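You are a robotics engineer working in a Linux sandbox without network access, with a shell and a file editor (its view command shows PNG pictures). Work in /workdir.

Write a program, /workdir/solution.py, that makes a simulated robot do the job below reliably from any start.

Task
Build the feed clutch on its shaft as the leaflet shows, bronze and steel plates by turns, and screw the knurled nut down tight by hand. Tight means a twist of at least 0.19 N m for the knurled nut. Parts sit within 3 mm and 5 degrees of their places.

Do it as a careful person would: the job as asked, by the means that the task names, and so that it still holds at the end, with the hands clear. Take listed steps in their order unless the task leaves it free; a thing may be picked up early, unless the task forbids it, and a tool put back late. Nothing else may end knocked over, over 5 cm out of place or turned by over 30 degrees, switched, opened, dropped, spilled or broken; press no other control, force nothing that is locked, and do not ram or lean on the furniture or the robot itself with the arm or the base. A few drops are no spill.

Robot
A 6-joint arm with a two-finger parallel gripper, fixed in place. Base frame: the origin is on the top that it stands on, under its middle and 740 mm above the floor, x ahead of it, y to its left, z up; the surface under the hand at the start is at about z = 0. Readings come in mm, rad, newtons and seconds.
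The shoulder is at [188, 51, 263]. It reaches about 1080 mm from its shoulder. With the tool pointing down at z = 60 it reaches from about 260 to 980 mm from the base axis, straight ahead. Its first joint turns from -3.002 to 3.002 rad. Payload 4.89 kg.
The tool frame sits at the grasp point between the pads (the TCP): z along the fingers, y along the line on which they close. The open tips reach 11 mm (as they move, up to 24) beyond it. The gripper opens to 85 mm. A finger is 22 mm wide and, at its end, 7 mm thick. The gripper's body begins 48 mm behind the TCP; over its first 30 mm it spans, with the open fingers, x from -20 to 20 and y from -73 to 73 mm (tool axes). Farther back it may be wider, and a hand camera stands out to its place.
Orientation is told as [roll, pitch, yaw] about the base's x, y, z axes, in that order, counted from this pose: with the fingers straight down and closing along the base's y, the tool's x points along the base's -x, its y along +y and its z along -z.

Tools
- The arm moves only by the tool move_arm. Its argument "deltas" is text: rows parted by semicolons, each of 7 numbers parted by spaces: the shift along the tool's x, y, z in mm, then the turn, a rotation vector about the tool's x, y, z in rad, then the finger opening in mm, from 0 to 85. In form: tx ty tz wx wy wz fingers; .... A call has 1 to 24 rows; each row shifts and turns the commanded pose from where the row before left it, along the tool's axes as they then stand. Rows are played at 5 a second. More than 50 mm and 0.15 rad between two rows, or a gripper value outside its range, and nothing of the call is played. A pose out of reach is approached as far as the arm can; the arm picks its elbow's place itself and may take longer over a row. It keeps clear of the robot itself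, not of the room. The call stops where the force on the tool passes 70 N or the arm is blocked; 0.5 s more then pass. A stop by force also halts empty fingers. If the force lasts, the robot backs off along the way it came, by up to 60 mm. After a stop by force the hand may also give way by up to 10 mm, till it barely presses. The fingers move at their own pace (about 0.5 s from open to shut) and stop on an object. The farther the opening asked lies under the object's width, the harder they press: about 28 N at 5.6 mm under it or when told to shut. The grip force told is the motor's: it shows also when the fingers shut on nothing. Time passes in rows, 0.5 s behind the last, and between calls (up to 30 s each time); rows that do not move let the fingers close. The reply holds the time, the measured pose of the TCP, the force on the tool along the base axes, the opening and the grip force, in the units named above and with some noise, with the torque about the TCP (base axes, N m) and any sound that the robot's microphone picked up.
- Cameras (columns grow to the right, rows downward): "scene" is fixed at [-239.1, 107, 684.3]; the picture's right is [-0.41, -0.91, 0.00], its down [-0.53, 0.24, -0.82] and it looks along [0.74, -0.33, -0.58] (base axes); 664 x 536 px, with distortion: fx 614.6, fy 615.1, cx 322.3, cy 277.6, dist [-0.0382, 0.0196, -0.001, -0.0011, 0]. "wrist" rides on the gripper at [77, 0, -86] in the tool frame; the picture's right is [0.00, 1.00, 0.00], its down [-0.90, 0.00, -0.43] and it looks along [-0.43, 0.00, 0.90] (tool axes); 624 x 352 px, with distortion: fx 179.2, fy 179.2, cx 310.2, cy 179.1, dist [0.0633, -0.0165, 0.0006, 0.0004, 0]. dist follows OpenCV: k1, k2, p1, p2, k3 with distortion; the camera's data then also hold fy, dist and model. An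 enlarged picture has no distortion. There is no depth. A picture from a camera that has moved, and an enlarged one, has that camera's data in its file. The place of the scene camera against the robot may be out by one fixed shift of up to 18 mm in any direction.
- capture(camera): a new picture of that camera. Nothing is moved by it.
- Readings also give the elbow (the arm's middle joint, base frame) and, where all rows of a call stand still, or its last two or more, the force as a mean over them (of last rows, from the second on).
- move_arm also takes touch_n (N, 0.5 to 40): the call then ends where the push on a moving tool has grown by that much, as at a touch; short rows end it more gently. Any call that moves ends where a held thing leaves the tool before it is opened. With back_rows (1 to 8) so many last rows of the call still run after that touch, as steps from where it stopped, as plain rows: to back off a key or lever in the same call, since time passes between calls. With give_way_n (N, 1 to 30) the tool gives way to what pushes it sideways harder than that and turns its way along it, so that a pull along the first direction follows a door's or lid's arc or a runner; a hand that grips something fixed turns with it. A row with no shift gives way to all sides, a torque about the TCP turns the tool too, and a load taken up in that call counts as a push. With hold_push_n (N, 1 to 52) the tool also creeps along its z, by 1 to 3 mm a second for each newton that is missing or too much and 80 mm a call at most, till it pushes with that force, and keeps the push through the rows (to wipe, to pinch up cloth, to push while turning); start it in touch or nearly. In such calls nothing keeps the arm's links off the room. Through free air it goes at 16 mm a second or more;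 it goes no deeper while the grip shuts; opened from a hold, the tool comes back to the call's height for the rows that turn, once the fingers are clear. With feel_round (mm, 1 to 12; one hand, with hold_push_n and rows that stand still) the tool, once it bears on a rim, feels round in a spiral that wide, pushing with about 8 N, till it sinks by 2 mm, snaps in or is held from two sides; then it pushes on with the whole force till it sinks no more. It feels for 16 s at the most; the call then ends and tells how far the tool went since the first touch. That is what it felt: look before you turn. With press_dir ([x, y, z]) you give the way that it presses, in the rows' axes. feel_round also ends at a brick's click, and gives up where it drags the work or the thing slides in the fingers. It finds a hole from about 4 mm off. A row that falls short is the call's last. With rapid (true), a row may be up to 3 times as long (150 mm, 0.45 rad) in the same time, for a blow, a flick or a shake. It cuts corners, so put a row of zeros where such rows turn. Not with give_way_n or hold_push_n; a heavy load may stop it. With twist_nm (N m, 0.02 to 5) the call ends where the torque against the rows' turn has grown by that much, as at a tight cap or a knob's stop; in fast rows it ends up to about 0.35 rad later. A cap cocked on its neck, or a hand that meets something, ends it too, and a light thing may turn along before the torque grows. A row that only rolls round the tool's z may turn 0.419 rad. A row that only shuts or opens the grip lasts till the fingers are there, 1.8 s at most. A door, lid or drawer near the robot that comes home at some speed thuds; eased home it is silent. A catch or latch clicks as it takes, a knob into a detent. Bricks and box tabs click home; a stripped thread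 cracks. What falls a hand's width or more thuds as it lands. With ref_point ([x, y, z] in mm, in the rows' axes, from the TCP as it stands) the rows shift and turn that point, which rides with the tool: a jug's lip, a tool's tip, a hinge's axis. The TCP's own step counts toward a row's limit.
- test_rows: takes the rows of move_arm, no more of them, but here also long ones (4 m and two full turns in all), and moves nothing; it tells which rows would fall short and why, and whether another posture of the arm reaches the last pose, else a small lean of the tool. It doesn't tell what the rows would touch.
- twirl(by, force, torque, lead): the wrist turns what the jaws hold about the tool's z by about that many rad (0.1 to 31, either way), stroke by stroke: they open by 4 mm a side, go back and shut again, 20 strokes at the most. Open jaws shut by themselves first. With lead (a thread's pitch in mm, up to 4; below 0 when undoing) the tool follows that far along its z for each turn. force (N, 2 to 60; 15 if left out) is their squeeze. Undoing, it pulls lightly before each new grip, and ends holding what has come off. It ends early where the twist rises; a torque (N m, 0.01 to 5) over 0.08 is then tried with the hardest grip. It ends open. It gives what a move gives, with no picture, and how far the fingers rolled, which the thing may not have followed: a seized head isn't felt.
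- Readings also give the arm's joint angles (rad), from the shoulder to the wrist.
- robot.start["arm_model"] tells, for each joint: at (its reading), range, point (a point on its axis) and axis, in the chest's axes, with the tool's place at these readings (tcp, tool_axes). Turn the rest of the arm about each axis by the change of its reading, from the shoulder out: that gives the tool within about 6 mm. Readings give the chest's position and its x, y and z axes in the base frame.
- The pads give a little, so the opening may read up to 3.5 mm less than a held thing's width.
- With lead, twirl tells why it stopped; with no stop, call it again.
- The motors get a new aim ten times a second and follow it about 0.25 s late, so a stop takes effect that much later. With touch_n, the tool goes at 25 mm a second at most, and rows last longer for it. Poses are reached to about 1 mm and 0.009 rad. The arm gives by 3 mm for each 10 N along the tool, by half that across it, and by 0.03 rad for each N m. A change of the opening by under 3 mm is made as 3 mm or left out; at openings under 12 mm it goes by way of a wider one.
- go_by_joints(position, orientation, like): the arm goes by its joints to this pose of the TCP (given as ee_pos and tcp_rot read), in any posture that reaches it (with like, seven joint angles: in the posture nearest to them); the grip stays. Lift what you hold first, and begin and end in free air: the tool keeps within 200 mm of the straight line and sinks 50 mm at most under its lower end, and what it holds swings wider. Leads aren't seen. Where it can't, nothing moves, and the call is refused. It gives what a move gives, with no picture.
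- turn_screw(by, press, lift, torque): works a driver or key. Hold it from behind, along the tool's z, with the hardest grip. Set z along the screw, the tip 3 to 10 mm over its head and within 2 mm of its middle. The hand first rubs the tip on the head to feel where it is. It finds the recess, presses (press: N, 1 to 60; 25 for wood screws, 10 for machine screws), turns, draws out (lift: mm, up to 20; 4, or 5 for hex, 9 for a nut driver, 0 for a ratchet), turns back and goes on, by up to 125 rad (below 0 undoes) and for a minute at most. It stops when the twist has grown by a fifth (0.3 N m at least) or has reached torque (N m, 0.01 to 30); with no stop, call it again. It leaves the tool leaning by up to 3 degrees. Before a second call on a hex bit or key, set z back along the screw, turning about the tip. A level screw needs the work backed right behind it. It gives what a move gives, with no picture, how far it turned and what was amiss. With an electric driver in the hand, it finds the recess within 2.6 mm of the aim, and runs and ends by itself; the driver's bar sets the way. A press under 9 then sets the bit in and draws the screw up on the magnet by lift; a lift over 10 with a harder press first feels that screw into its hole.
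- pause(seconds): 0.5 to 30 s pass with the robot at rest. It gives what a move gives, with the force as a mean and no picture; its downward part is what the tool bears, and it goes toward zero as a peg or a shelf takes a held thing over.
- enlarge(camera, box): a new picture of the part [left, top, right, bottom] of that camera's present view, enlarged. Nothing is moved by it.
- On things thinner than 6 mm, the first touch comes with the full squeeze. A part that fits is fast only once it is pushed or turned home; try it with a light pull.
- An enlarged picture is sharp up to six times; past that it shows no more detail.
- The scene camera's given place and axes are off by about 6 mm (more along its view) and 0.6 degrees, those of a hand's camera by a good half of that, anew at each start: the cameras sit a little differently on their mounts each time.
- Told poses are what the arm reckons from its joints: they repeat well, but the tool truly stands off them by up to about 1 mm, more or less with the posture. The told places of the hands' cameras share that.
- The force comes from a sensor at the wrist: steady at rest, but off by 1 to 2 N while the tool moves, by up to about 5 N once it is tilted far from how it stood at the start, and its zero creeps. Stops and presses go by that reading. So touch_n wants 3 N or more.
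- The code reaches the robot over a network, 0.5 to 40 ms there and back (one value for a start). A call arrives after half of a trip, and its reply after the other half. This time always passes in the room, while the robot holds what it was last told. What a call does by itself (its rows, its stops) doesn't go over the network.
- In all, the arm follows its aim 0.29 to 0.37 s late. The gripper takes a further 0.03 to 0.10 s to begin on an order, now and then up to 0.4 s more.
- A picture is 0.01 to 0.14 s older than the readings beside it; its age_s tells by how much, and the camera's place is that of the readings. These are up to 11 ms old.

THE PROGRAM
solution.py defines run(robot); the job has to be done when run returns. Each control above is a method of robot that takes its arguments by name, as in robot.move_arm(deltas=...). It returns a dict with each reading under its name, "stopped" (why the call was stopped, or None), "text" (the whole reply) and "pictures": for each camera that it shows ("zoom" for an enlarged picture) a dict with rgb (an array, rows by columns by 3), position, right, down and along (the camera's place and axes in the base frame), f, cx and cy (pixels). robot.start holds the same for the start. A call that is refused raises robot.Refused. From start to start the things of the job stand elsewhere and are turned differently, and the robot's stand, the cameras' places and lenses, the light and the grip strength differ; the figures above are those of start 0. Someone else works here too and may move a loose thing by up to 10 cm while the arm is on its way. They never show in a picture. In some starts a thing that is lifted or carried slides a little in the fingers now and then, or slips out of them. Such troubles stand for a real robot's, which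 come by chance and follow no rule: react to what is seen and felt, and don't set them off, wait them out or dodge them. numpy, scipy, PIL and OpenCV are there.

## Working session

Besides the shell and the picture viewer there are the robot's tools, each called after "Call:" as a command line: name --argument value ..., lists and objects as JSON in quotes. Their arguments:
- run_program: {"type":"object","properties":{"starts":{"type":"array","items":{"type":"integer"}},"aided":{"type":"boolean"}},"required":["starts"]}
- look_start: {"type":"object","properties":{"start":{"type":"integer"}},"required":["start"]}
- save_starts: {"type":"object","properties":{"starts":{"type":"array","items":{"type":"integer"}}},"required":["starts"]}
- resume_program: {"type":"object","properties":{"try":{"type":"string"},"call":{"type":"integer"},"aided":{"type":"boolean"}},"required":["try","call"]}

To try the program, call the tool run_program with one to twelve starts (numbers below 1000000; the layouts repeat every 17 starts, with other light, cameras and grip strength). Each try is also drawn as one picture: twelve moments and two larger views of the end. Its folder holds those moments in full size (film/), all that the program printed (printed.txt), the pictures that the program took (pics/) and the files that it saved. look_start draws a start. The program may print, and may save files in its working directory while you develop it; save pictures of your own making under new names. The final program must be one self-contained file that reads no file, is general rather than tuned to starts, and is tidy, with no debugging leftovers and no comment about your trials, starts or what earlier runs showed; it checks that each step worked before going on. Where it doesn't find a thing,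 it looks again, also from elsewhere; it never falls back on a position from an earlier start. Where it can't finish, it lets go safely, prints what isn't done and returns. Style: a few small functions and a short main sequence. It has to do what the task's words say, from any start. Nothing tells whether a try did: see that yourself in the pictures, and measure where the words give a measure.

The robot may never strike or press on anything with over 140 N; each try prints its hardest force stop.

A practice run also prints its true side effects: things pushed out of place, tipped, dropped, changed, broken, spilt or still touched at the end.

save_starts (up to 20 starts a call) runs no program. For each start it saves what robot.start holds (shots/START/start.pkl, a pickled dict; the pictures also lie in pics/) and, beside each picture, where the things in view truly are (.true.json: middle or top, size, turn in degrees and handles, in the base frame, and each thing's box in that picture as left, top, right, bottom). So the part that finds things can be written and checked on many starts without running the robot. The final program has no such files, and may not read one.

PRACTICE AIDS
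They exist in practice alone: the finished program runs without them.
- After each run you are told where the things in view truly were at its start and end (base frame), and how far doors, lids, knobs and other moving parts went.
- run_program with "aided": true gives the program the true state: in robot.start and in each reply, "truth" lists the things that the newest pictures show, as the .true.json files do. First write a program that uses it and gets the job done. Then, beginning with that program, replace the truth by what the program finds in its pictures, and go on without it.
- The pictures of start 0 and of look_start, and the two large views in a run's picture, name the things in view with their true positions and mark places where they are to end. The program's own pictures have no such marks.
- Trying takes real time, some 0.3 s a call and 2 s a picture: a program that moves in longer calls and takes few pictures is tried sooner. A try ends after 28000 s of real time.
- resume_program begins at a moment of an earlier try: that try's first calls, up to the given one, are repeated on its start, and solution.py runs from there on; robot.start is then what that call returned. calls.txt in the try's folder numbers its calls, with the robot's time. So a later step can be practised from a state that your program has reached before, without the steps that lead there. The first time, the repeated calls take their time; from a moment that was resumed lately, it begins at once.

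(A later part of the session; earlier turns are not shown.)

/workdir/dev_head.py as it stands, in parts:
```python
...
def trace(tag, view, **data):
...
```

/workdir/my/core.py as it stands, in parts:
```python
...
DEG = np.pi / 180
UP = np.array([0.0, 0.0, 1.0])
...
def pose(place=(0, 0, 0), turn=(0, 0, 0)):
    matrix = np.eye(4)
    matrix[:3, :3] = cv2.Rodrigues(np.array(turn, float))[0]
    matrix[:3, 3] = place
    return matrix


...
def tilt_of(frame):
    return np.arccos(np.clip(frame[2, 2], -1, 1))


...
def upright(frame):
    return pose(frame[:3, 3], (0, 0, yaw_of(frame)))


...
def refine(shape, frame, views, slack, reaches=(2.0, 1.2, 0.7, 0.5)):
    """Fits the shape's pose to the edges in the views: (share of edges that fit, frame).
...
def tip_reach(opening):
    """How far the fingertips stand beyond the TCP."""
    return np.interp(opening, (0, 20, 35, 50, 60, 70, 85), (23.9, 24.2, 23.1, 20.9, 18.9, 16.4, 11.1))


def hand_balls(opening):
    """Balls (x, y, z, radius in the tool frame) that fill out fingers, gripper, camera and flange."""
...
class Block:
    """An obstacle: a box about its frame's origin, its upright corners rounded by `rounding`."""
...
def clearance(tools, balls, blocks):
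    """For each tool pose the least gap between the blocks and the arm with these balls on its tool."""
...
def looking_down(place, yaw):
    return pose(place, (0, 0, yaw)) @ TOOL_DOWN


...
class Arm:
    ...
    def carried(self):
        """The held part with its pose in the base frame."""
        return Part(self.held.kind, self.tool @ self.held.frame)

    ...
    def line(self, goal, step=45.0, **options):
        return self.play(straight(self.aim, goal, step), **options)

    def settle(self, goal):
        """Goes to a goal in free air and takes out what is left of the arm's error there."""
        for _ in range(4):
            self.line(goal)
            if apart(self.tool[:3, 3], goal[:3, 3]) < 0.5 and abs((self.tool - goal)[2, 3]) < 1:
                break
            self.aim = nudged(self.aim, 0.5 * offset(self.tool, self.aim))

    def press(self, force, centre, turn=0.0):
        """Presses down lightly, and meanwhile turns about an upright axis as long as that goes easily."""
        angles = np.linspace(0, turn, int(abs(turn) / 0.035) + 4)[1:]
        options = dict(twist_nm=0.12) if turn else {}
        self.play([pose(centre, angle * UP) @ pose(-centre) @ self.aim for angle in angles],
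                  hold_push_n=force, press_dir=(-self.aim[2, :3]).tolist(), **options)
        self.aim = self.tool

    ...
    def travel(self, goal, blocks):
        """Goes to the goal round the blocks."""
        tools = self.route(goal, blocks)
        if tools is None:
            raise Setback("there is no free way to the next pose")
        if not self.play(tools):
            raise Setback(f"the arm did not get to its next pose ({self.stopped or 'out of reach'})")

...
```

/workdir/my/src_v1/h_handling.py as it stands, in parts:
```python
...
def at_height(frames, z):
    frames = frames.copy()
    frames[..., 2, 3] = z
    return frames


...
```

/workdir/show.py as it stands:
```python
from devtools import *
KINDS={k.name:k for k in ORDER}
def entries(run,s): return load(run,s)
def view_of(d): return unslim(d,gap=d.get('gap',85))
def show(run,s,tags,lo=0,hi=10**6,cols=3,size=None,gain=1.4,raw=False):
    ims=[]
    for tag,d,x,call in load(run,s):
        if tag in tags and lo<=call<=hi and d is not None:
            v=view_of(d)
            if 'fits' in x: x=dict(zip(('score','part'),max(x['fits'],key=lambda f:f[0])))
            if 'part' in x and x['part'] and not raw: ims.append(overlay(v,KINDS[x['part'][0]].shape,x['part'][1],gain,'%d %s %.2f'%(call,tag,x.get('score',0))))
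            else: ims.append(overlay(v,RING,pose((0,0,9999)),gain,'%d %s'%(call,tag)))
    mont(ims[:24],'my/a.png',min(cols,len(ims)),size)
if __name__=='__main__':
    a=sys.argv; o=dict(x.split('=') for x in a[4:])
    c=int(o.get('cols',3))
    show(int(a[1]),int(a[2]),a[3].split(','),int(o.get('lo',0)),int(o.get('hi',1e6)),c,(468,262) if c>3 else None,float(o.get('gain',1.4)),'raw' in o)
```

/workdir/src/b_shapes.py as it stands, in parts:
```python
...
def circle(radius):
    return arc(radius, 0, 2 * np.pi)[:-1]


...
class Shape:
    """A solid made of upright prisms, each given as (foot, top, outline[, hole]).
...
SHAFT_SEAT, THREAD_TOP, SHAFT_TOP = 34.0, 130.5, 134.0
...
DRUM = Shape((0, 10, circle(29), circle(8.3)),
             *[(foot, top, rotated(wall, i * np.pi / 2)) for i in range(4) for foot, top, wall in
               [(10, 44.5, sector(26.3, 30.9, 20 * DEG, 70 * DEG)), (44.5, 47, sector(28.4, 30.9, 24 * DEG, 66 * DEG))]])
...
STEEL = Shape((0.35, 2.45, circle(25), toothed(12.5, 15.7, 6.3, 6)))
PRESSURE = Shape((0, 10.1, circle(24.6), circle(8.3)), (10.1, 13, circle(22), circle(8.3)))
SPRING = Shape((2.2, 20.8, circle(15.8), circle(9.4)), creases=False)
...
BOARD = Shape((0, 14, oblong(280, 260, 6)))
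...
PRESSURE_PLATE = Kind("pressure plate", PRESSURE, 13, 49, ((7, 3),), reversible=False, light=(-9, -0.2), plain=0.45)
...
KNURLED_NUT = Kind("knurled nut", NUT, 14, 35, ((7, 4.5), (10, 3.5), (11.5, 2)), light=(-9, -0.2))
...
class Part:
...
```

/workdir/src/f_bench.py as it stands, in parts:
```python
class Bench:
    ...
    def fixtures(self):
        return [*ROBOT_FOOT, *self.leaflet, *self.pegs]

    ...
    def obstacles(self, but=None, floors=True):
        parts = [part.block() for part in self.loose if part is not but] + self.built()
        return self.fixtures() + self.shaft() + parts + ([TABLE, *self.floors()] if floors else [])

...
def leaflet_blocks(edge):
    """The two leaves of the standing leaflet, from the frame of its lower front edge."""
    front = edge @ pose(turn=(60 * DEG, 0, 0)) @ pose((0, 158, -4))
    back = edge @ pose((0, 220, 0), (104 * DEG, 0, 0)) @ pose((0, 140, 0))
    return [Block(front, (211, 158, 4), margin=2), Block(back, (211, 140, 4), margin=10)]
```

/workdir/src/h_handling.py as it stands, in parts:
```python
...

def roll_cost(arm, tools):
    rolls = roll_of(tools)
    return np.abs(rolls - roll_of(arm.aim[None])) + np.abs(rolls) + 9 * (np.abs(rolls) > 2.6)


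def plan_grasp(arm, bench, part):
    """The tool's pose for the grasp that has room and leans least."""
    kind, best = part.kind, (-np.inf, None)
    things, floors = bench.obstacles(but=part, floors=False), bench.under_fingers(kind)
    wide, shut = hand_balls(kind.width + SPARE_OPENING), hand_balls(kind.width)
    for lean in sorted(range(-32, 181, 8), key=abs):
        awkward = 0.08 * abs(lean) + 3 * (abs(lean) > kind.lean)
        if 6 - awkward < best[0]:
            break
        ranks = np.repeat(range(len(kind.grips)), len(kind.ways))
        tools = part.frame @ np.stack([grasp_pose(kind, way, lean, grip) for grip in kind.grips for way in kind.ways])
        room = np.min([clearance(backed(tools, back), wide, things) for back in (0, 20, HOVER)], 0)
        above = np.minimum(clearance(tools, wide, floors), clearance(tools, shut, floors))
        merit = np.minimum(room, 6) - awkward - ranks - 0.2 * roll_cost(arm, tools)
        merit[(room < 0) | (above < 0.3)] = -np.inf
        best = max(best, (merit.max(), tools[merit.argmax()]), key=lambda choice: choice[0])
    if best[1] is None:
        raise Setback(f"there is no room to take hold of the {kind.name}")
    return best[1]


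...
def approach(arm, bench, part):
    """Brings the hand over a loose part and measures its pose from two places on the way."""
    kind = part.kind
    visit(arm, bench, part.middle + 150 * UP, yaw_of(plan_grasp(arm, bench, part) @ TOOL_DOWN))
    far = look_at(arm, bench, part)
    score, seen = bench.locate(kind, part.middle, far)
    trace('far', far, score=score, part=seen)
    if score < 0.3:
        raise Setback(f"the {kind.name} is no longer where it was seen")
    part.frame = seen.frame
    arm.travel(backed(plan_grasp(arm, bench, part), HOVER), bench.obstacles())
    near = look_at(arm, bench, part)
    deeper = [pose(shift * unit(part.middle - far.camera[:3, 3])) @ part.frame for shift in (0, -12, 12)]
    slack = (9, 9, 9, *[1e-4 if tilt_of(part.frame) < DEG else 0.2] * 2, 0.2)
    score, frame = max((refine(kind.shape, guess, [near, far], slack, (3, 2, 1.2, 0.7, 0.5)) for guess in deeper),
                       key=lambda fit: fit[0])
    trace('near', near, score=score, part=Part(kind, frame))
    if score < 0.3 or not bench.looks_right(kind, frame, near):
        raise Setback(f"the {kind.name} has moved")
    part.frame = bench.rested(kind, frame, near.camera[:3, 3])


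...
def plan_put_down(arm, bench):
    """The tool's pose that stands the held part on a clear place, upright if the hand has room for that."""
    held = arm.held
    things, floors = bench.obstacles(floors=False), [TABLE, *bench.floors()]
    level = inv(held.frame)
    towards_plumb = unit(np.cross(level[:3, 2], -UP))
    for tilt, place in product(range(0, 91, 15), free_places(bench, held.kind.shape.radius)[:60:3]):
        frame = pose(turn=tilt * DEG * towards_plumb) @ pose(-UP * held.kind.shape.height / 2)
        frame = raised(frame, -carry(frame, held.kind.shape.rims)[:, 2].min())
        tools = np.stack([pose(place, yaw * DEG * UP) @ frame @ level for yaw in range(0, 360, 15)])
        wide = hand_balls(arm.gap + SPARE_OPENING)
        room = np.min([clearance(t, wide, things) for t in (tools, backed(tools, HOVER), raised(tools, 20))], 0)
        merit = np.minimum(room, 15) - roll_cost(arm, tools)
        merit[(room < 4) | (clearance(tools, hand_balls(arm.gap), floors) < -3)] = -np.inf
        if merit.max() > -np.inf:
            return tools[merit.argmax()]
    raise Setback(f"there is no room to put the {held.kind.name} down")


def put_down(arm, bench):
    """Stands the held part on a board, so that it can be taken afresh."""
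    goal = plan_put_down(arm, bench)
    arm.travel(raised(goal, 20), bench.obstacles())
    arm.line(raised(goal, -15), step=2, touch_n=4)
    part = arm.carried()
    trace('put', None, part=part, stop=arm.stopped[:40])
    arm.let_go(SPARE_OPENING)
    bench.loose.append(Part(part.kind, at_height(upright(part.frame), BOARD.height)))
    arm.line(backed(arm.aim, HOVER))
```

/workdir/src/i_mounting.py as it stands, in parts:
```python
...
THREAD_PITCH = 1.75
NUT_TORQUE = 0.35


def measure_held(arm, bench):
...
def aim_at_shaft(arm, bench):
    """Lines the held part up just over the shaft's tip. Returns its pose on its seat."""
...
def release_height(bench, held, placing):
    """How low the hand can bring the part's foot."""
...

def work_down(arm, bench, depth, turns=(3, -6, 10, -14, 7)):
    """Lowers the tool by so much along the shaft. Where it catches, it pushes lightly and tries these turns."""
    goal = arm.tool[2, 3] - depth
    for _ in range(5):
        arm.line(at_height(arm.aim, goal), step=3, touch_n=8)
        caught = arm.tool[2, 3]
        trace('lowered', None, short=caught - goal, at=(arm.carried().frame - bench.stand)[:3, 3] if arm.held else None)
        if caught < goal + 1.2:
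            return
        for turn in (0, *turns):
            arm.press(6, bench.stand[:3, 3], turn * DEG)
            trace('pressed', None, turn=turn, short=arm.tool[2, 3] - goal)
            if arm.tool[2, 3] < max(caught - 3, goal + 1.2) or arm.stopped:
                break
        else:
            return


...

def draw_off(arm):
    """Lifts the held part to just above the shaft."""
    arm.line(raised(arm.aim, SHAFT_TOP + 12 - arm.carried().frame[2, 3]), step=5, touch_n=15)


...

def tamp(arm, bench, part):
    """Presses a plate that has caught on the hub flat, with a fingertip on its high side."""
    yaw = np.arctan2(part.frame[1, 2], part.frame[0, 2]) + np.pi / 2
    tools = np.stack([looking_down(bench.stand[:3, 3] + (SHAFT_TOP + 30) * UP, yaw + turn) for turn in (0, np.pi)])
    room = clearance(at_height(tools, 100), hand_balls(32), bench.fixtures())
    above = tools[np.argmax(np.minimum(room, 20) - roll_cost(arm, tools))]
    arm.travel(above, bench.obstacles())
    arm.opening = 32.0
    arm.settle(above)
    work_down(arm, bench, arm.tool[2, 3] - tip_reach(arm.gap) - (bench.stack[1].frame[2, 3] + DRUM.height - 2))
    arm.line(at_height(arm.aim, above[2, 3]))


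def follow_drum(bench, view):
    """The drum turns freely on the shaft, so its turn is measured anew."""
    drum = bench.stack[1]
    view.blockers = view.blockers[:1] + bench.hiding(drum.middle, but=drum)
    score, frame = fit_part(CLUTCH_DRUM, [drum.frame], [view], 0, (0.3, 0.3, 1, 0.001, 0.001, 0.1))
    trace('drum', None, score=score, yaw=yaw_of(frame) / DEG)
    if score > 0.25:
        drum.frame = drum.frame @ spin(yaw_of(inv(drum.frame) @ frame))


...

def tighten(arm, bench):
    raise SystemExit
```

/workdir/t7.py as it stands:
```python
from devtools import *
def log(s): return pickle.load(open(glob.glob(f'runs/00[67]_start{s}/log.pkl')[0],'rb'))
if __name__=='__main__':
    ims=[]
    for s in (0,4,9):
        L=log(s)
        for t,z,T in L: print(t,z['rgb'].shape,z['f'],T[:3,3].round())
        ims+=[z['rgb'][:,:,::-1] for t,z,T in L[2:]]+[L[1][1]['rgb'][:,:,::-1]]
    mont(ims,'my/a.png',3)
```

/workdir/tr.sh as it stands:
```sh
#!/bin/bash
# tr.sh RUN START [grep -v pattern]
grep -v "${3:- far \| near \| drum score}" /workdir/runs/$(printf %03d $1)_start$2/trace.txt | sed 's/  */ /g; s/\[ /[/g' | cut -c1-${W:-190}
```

```bash
cd /workdir && python3 - <<'E'
import re
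def sub(f,a,b):
    s=open(f).read(); assert s.count(a)==1,(f,a,s.count(a)); open(f,'w').write(s.replace(a,b))
sub('src/b_shapes.py',"PRESSURE = Shape((0, 10.1, circle(24.6), circle(8.3)), (10.1, 13, circle(22), circle(8.3)))",
 "PRESSURE = Shape((0, 10.1, circle(24.6), circle(12.5)), (10.1, 13, circle(22), circle(8.3)))")
sub('src/h_handling.py',"""    trace('near', near, score=score, part=Part(kind, frame))
    if score < 0.3 or""","""    score = near.score(kind.shape, frame)
    trace('near', near, score=score, part=Part(kind, frame))
    if score < 0.3 or""")
sub('src/h_handling.py',"""    score, frame = max((refine(kind.shape, guess, [near, far], slack, (3, 2, 1.2, 0.7, 0.5)) for guess in deeper),
                       key=lambda fit: fit[0])
    score = near.score(kind.shape, frame)
""","""    _, frame = max((refine(kind.shape, guess, [near, far], slack, (3, 2, 1.2, 0.7, 0.5)) for guess in deeper),
                   key=lambda fit: fit[0])
    score, _ = refine(kind.shape, frame, [near], (0.3, 0.3, 0.3, 0.01, 0.01, 0.01), (1, 0.5))
""")
sub('src/h_handling.py',"merit[(room < 0) | (above < 0.3)] = -np.inf","merit[(room < 0) | (above < 0.3) | lies_low(tools)] = -np.inf")
sub('src/h_handling.py',"merit[(room < 4) | (clearance(tools, hand_balls(arm.gap), floors) < -3)] = -np.inf","merit[(room < 4) | (clearance(tools, hand_balls(arm.gap), floors) < -3) | lies_low(tools)] = -np.inf")
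sub('src/h_handling.py',"def roll_cost(arm, tools):","""def lies_low(tools):
    \"\"\"Whether the hand leans so far that the wrist would come down among things that it has not seen.\"\"\"
    return -tools[:, 2, 2] < np.cos(50 * DEG)


def roll_cost(arm, tools):""")
sub('src/h_handling.py',"""    bench.loose.append(Part(part.kind, at_height(upright(part.frame), BOARD.height)))
""","""    if tilt_of(part.frame) < 55 * DEG:
        part.frame = at_height(upright(part.frame), BOARD.height)
    bench.loose.append(part)
""")
sub('src/f_bench.py','''    """The two leaves of the standing leaflet, from the frame of its lower front edge."""''','''    """The two leaves of the standing leaflet and the wall behind it, from the frame of its lower front edge."""''')
sub('src/f_bench.py',"""    return [Block(front, (211, 158, 4), margin=2), Block(back, (211, 140, 4), margin=10)]""",
"""    wall = Block(edge @ pose((0, 345, 500)), (700, 100, 500))
    return [Block(front, (211, 158, 4), margin=2), Block(back, (211, 140, 4), margin=10), wall]""")

s=open('src/i_mounting.py').read()
a=s.index('def work_down'); b=s.index('def draw_off')
s=s[:a]+'''def work_down(arm, bench, depth, turns=WIGGLE):
    """Lowers the tool by so much along the shaft, and tells whether it got there.

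    Where it catches, it pushes lightly and tries these turns.
    """
    goal = arm.tool[2, 3] - depth
    for _ in range(5):
        arm.line(at_height(arm.aim, goal), step=3, touch_n=8)
        caught = arm.tool[2, 3]
        trace('lowered', None, short=caught - goal, at=(arm.carried().frame - bench.stand)[:3, 3] if arm.held else None)
        if caught < goal + 1.2:
            return True
        for turn in (0, *turns):
            arm.press(6, bench.stand[:3, 3], turn * DEG)
            trace('pressed', None, turn=turn, short=arm.tool[2, 3] - goal)
            if arm.tool[2, 3] < max(caught - 3, goal + 1.2) or arm.stopped:
                break
        else:
            break
    return False


def thread(arm, bench):
    """Slides the held part down the shaft as far as the hand gets; tells whether it went over the tip.

    The pressure plate hides its splines, so it is turned on and on till they drop in.
    """
    kind, foot = arm.held.kind, release_height(bench, arm.held, aim_at_shaft(arm, bench))
    work_down(arm, bench, arm.carried().frame[2, 3] - foot, ONE_SPLINE if kind is PRESSURE_PLATE else WIGGLE)
    return arm.carried().frame[2, 3] < (THREAD_TOP + 2 if kind is KNURLED_NUT else THREAD_TOP - 4)


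'''+s[b:]
s=s.replace("NUT_TORQUE = 0.35\n","NUT_TORQUE = 0.35\nWIGGLE, ONE_SPLINE = (3, -6, 10, -14, 7), (5,) * 13\n")
a=s.index('def tamp'); b=s.index('def follow_drum')
s=s[:a]+'''def over_shaft(arm, bench, yaws, opening):
    """Brings the empty hand right over the shaft, at the heading among these that suits it best."""
    tools = np.stack([looking_down(bench.stand[:3, 3] + (SHAFT_TOP + 30) * UP, yaw) for yaw in yaws])
    room = clearance(at_height(tools, 100), hand_balls(opening), bench.fixtures())
    above = tools[np.argmax(np.minimum(room, 20) - roll_cost(arm, tools))]
    arm.travel(above, bench.obstacles())
    arm.opening = opening
    arm.settle(above)


def tamp(arm, bench, part):
    """Presses a plate that has caught on the hub flat with the fingertips, on one side after another."""
    across_slope = np.arctan2(part.frame[1, 2], part.frame[0, 2]) + np.pi / 2
    drum_top = bench.stack[1].frame[2, 3] + DRUM.height
    for aside in (45, -45, 0):
        over_shaft(arm, bench, across_slope + np.array([aside, aside + 180]) * DEG, 32.0)
        sank = work_down(arm, bench, arm.tool[2, 3] - tip_reach(arm.gap) - drum_top + 2)
        arm.line(at_height(arm.aim, SHAFT_TOP + 30))
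        if sank:
            break


'''+s[b:]
s=s.replace("""def tighten(arm, bench):
    raise SystemExit
""","""def tighten(arm, bench):
    raise SystemExit
""")
open('src/i_mounting.py','w').write(s)
E
python3 resume.py 22 328 7
```

```text
runs/022_start7 call 327 stack 12 held None
```

Call:
resume_program --try "022_start7" --call 327

```text
start 7: the program ran to its end; ended at 567 s after 87 calls; force stops 0; side effects: none; picture: runs/023_start7/film.png
truly, at the start (base frame, mm): thrust ring middle [964.0, -347.0, 26.0], turned -165.0 degrees; clutch drum middle [602.0, -199.0, 24.0], turned -38.0 degrees; splined hub middle [767.0, -401.0, 35.0], turned -131.0 degrees; lugged bronze plate middle [918.0, -173.0, 26.0], turned 179.0 degrees; splined steel plate middle [391.0, -266.0, 26.0], turned -165.0 degrees; lugged bronze plate middle [829.0, -196.0, 26.0], turned -173.0 degrees; splined steel plate middle [299.0, -263.0, 26.0], turned -131.0 degrees; lugged bronze plate middle [740.0, -220.0, 26.0], turned -165.0 degrees; splined steel plate middle [207.0, -259.0, 26.0], turned -97.0 degrees; lugged bronze plate middle [941.0, -260.0, 26.0], turned -157.0 degrees; splined steel plate middle [387.0, -356.0, 26.0], turned -63.0 degrees; lugged bronze plate middle [852.0, -283.0, 26.0], turned -149.0 degrees; pressure plate middle [286.0, -445.0, 21.0], turned -12.0 degrees; clutch spring middle [426.0, -174.0, 12.0], turned 58.0 degrees; spring collar middle [384.0, -446.0, 27.0], turned 178.0 degrees; knurled nut middle [324.0, -526.0, 7.0], turned 79.0 degrees
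truly, at the end (base frame, mm): clutch drum middle [570.0, -325.0, 62.0], turned -88.0 degrees; lugged bronze plate middle [570.0, -325.0, 79.0], turned -178.0 degrees; lugged bronze plate middle [570.0, -326.0, 66.0], turned -176.0 degrees; lugged bronze plate middle [570.0, -325.0, 54.0], turned -176.0 degrees; lugged bronze plate middle [569.0, -325.0, 73.0], turned -178.0 degrees; lugged bronze plate middle [570.0, -325.0, 60.0], turned -176.0 degrees; pressure plate middle [570.0, -325.0, 88.0], turned 5.0 degrees; clutch spring middle [570.0, -326.0, 106.0], turned 57.0 degrees; spring collar middle [570.0, -326.0, 120.0], turned -166.0 degrees; knurled nut middle [570.0, -325.0, 140.0], turned 115.0 degrees; leaflet middle [694.0, -580.0, 133.0], turned 180.0 degrees; parts board middle [296.0, -348.0, 14.0], turned 178.0 degrees; parts board middle [851.0, -279.0, 14.0], turned -165.0 degrees
Setback: the pressure plate has moved.
Traceback (most recent call last):
  File "solution.py", line 1551, in run
    experiment(robot)
    ~~~~~~~~~~^^^^^^^
  File "solution.py", line 1544, in experiment
    def experiment(robot): real_run(robot)
                           ~~~~~~~~^^^^^^^
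  File "solution.py", line 1467, in run
    advance(arm, bench)
    ~~~~~~~^^^^^^^^^^^^
  File "solution.py", line 1430, in advance
    tighten(arm, bench)
    ~~~~~~~^^^^^^^^^^^^
  File "solution.py", line 1417, in tighten
    raise SystemExit
SystemExit
```

```bash
cd /workdir && ./tr.sh 23 7 zzz; python3 show.py 23 7 held,seated,near lo=340 cols=3
```

```text
329 far score=0.72 part=pressure plate [285.3 -443.9 14. ] yaw -4.5 tilt 0.0
331 near score=0.19 part=pressure plate [285.3 -444. 13.9] yaw -7.4 tilt 0.0
331 setback why=the pressure plate has moved
334 seated score=0.17 part=pressure plate [569.5 -325. 77.4] yaw -0.1 tilt 0.3 off=[0.03 0.16 -3.28]
344 survey missing=[]
346 far score=0.72 part=pressure plate [318.4 -372.1 14. ] yaw -3.2 tilt 0.0
348 near score=0.69 part=pressure plate [318.5 -372. 13.7] yaw -5.9 tilt 0.0
351 gripped gap=49.60 off=[0.1 -0. -0.65] lean=0.00
354 held score=0.71 part=pressure plate [570.2 -325.2 145.6] yaw 14.6 tilt 0.7 expected=[570.3 -325.1 145.9]
357 lowered short=5.36 at=[0.15 -0.06 87.06]
358 pressed turn=0 short=-0.34
359 lowered short=-0.34 at=[-0.05 -0.19 81.36]
363 seated score=0.57 part=pressure plate [569.5 -325.1 80.5] yaw -0.4 tilt 0.5 off=[-0.03 0.04 -0.17]
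365 far score=0.85 part=clutch spring [425.5 -174.1 0. ] yaw 2.6 tilt 0.0
367 near score=0.84 part=clutch spring [425.6 -174.2 -0.5] yaw 2.4 tilt 0.0
370 gripped gap=31.10 off=[-0.23 0.31 -0.69] lean=0.00
373 held score=0.77 part=clutch spring [570.5 -325.8 145.7] yaw 1.1 tilt 3.9 expected=[570.4 -325.2 145.8]
375 lowered short=0.31 at=[0.43 -0.51 94.5 ]
379 seated score=0.78 part=clutch spring [569.4 -325.4 94.5] yaw 0.5 tilt 0.4 off=[-0.08 -0.18 0.8 ]
381 far score=0.82 part=spring collar [383.4 -446.7 24. ] yaw 0.4 tilt 0.0
383 near score=0.70 part=spring collar [383.3 -446.1 24.8] yaw -1.3 tilt 0.0
386 gripped gap=34.00 off=[0.56 -0.28 -0.17] lean=0.00
389 held score=0.80 part=spring collar [569.4 -324.4 147.1] yaw 13.8 tilt 0.7 expected=[569.5 -324.8 146.5]
394 lowered short=0.72 at=[-0.22 -0.26 117.91]
398 seated score=0.87 part=spring collar [569.3 -325.3 117.8] yaw 0.1 tilt 0.2 off=[-0.24 -0.16 1.09]
400 far score=0.65 part=knurled nut [323.5 -526.5 0. ] yaw -1.0 tilt 0.0
402 near score=0.53 part=knurled nut [324.2 -528.3 -5.5] yaw -1.9 tilt 0.0
405 gripped gap=35.50 off=[-0.17 -0.26 -0.2 ] lean=0.00
408 held score=0.71 part=knurled nut [570.3 -325.3 143.7] yaw 30.3 tilt 2.4 expected=[569.4 -324.3 145.5]
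410 lowered short=1.11 at=[0.76 -0.4 131.61]
410 nut 
414 seated score=0.71 part=knurled nut [570.1 -325.8 131. ] yaw 1.6 tilt 3.1 off=[0.58 -0.57 9.26]
cpu 11
```

View /workdir/my/a.png

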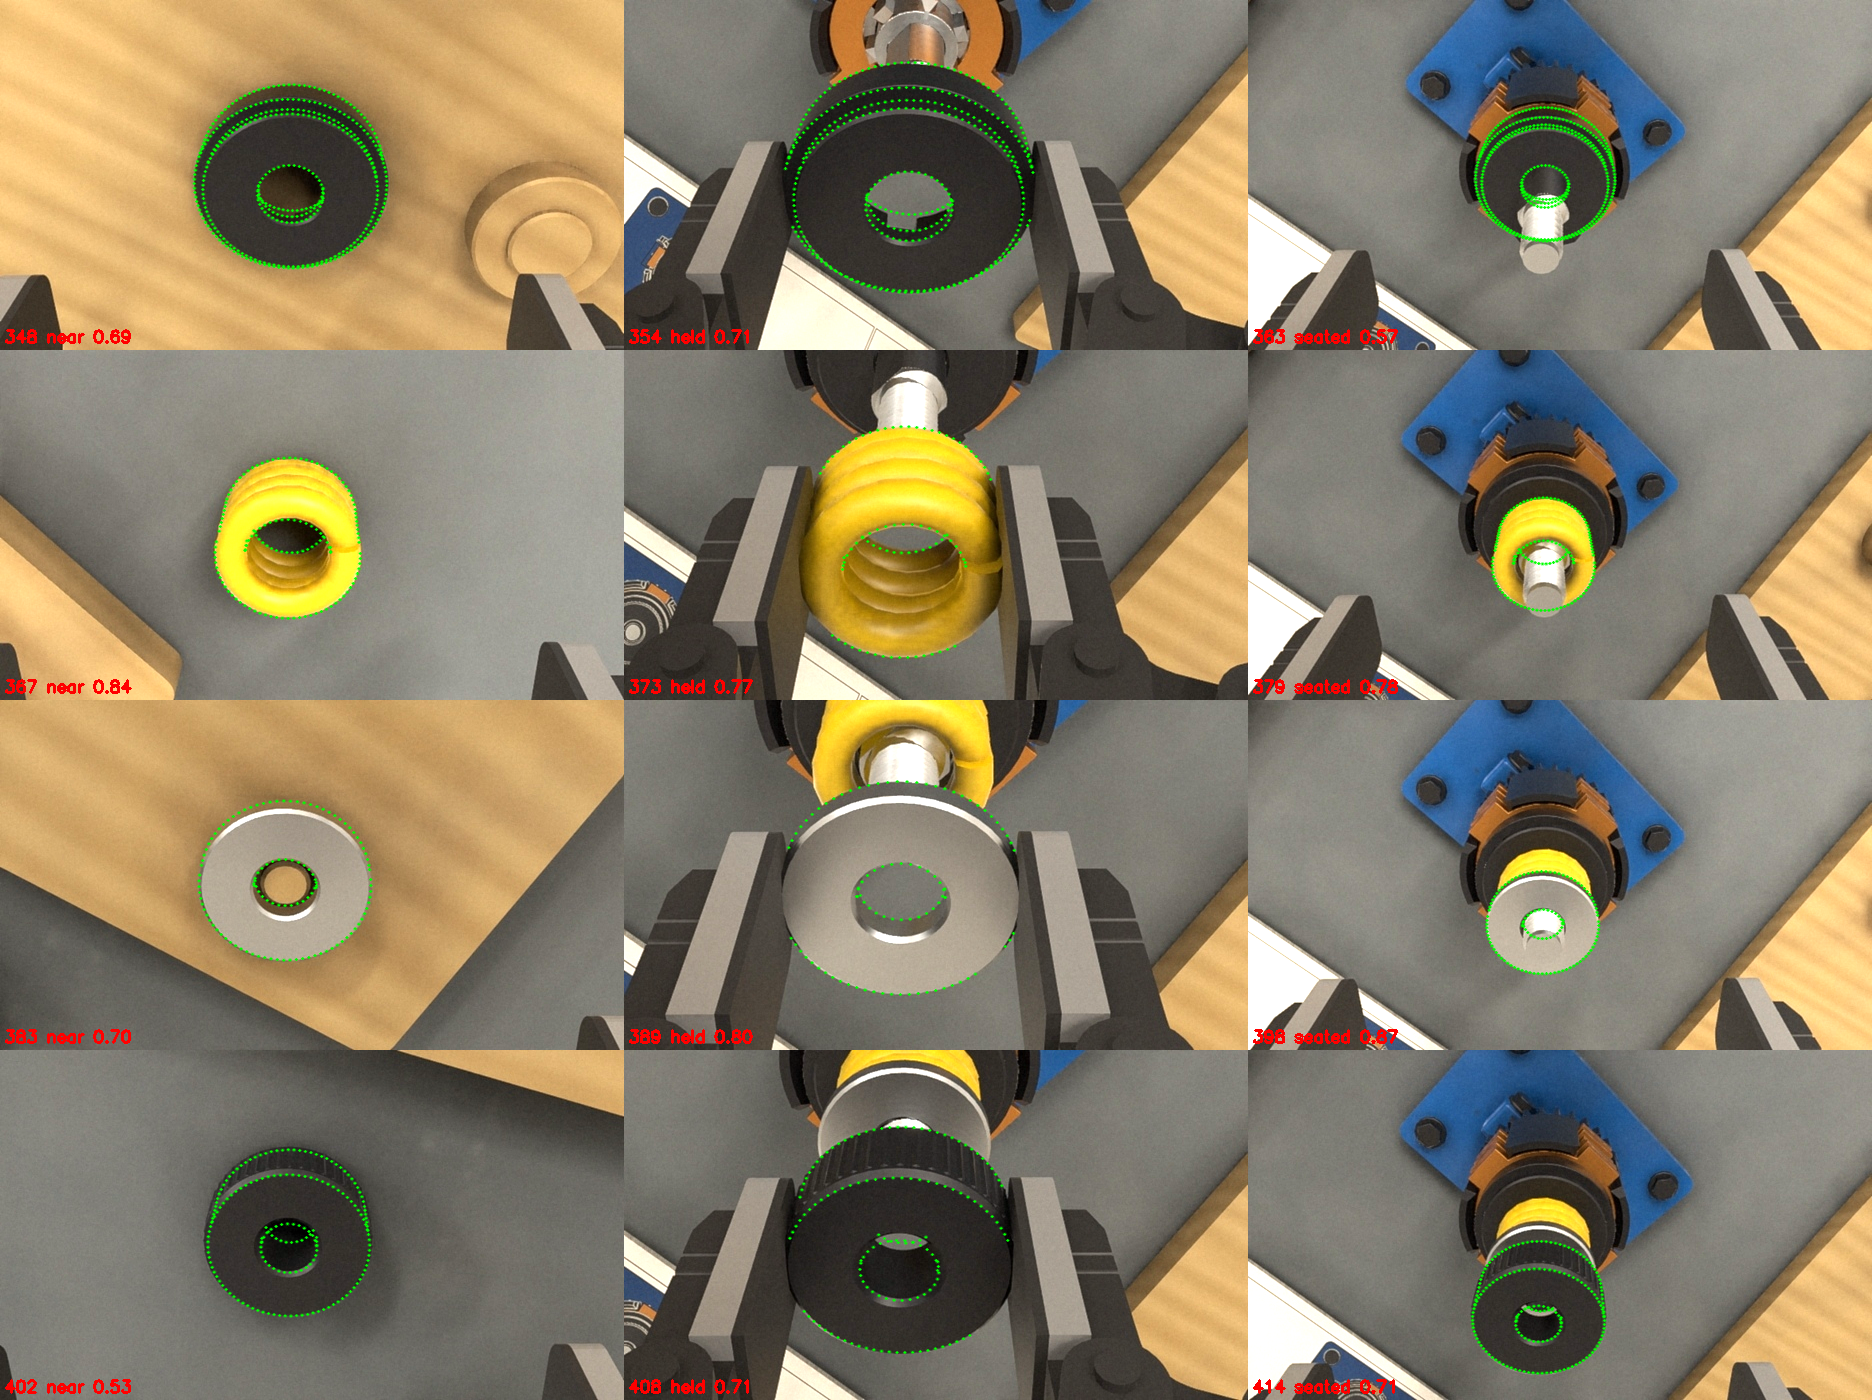

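```bash
cd /workdir && cat t20.py dims.py; sed -n 1,20p t8.py
```

```text
from show import *
from scipy.optimize import minimize
MAKE={
'bronze plate':(lambda p:Shape((p[0],3.5-p[0],toothed(p[1],p[2],p[3],4),circle(p[4]))),[.3,25.8,30.5,15.2,16]),
'steel plate':(lambda p:Shape((p[0],2.8-p[0],circle(p[1]),toothed(p[2],p[3],p[4],6))),[.3,25,12.5,15.8,6.35]),
'pressure plate':(lambda p:Shape((0,p[0],circle(p[1]),circle(p[2])),(p[0],13,circle(p[3]),circle(p[2]))),[10.5,24.6,8.3,22]),
'clutch spring':(lambda p:Shape((p[0],23-p[0],circle(p[1]),circle(p[2])),creases=False),[1.6,15.6,9.6]),
'spring collar':(lambda p:Shape((p[0],5-p[0],circle(p[1]),circle(p[2])),creases=False),[.5,17,6.25]),
'thrust ring':(lambda p:Shape((p[0],4-p[0],circle(p[1]),circle(p[2])),creases=False),[.5,17,8.25]),
'knurled nut':(lambda p:Shape((p[0],14-p[0],circle(p[1]),circle(p[2])),creases=False),[.3,17.9,6.2]),
}
def gather(name,runs,most=14):
    V=[]
    for run,s in runs:
        for tag,d,x,c in load(run,s):
            if tag in('near','held','far') and x['score']>.3 and x['part'][0]==name:
                f=x['part'][1]; v=view_of(d); e=v.camera[:3,3]
                if tag=='held': V.append((v,f,(4,4,4,.2,.2,.2),x['expected'],d['tool']))
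                elif tilt_of(f)<5*DEG:
                    z=min((0,14,24),key=lambda z:abs(z-f[2,3])); g=upright(f); g[:3,3]=e+(g[:3,3]-e)*(z-e[2])/(g[2,3]-e[2])
                    V.append((v,g,(9,9,.001,1e-5,1e-5,.2),None,None))
    return V[::len(V)//most+1] 
def tune(name,runs):
    make,p=MAKE[name]; p=np.array(p,float); V=gather(name,runs,24)
    def ev(p,verbose=False):
        sh=make(p); F=[refine(sh,f,[v],sl,(.9,.6,.5)) for v,f,sl,*_ in V]
        if verbose:
            D=[(inv(T)@g)[:3,3]-(inv(T)@E)[:3,3] for (sc,g),(_,_,_,E,T) in zip(F,V) if E is not None]
            print(name,p,len(V),'score %.3f'%np.mean([a for a,_ in F]),'held bias',np.mean(D,0),np.std(D,0))
        return np.mean([a for a,_ in F])
    ev(p,True)
    for h in (.15,.1):
        for i in range(len(p)):
            e=np.eye(len(p))[i]*h; a,b,c=ev(p-e),ev(p),ev(p+e); den=2*b-a-c
            p[i]+=h*np.clip((c-a)/(2*den) if den>0 else 2*np.sign(c-a),-2,2)
    ev(p,True)
if __name__=='__main__':
    runs=[tuple(map(int,a.split(':'))) for a in sys.argv[2:]]
    for n in MAKE:
        if any(w in n for w in sys.argv[1].split(',')): tune(n,runs)
from show import *
def residuals(shape,frame,v,reach=0.9):
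    pts,px,n,w=m=v.match(shape,frame,reach)
    rad=unit(pts*(1,1,0)); sgn=((v.project(carry(frame,pts+rad*.1))-v.project(carry(frame,pts)))*n).sum(1)*10
    r=-v.misfit(m,frame); ok=(w>.4)&(np.abs(sgn)>.6*v.pixels_per_mm(frame[:3,3]))
    return np.c_[norm(pts[:,:2],axis=1),pts[:,2],r/np.where(ok,sgn,1),w][ok]
def summary(R):
    R=np.vstack(R); keys=np.round(R[:,:2]*[1,2])/[1,2]; out=[]
    for k in np.unique(keys,axis=0):
        s=(keys==k).all(1)
        if s.sum()>len(R)*.03: out.append('r%.1f z%.1f: %+.2f±%.2f (%d%%)'%(np.median(R[s,0]),k[1],np.median(R[s,2]),R[s,2].std(),100*s.mean()))
    return '; '.join(out)
def main(runs):
  R={};Z={};H={}
  for run,s in runs:
    for tag,d,x,c in load(run,s):
        if tag not in('near','held') or x['score']<.3: continue
        k=KINDS[x['part'][0]]; f=x['part'][1]; v=view_of(d); e=v.camera[:3,3]
        if tag=='near':
            if tilt_of(f)>5*DEG: continue
            z=min((0,14,24),key=lambda z:abs(z-f[2,3])); g=upright(f); g[:3,3]=e+(g[:3,3]-e)*(z-e[2])/(g[2,3]-e[2])
            sc,g=refine(k.shape,g,[v],(9,9,.001,1e-5,1e-5,.2))
            R.setdefault(k,[]).append(residuals(k.shape,g,v))
            Z.setdefault(k,[]).append(refine(k.shape,g,[v],(9,9,9,1e-5,1e-5,.2))[1][2,3]-z)
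        else:
            sc,g=refine(k.shape,f,[v],(4,4,4,.2,.2,.2)); T=inv(d['tool'])
            H.setdefault(k,[]).append(np.r_[(T@g)[:3,3]-(T@x['expected'])[:3,3],(T@g)[1,3],(T@g)[:2,2]/DEG-(T@x['expected'])[:2,2]/DEG,sc])
  for k in R:
    print(k.name,len(R[k]),summary(R[k]),'dz',np.percentile(Z[k],[0,50,100]))
    if k in H: print('    held dx dy dz y tx ty score',np.median(H[k],0),np.std(H[k],0))
if __name__=='__main__': main([tuple(map(int,a.split(':'))) for a in sys.argv[1:]])
from devtools import *
from t7 import log
def truth(s):
    T=[]
    for f in glob.glob(f'shots/{s}/pics/*.true.json'):
        J=json.load(open(f)); J=J if isinstance(J,list) else J.get('things',J)
        for t in J:
            if not any(u['name']==t['name'] and norm(np.subtract(u['centre'],t['centre']))<3 for u in T): T.append(t)
    return T
if __name__=='__main__':
  ims=[]
  for s in range(17):
    L=log(s); C=L[2][2][:2,3]
    xs=C[0]+np.arange(-700,700,3.); ys=C[1]-60+np.arange(480,-480,-3.)
    P=np.stack([*np.meshgrid(xs,ys),np.full((len(ys),len(xs)),14.)],-1)
    acc=np.zeros(P.shape);w=np.zeros(P.shape[:2])+1e-9
    for t,z,T in L[2:]:
        v=View(z); px=v.project(P); d=carry(inv(v.camera),P)[...,2]
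        ok=(px>0).all(-1)&(px<v.size-1).all(-1)&(d>0)
        if t=='over': ok&=(px[...,1]<200)
```

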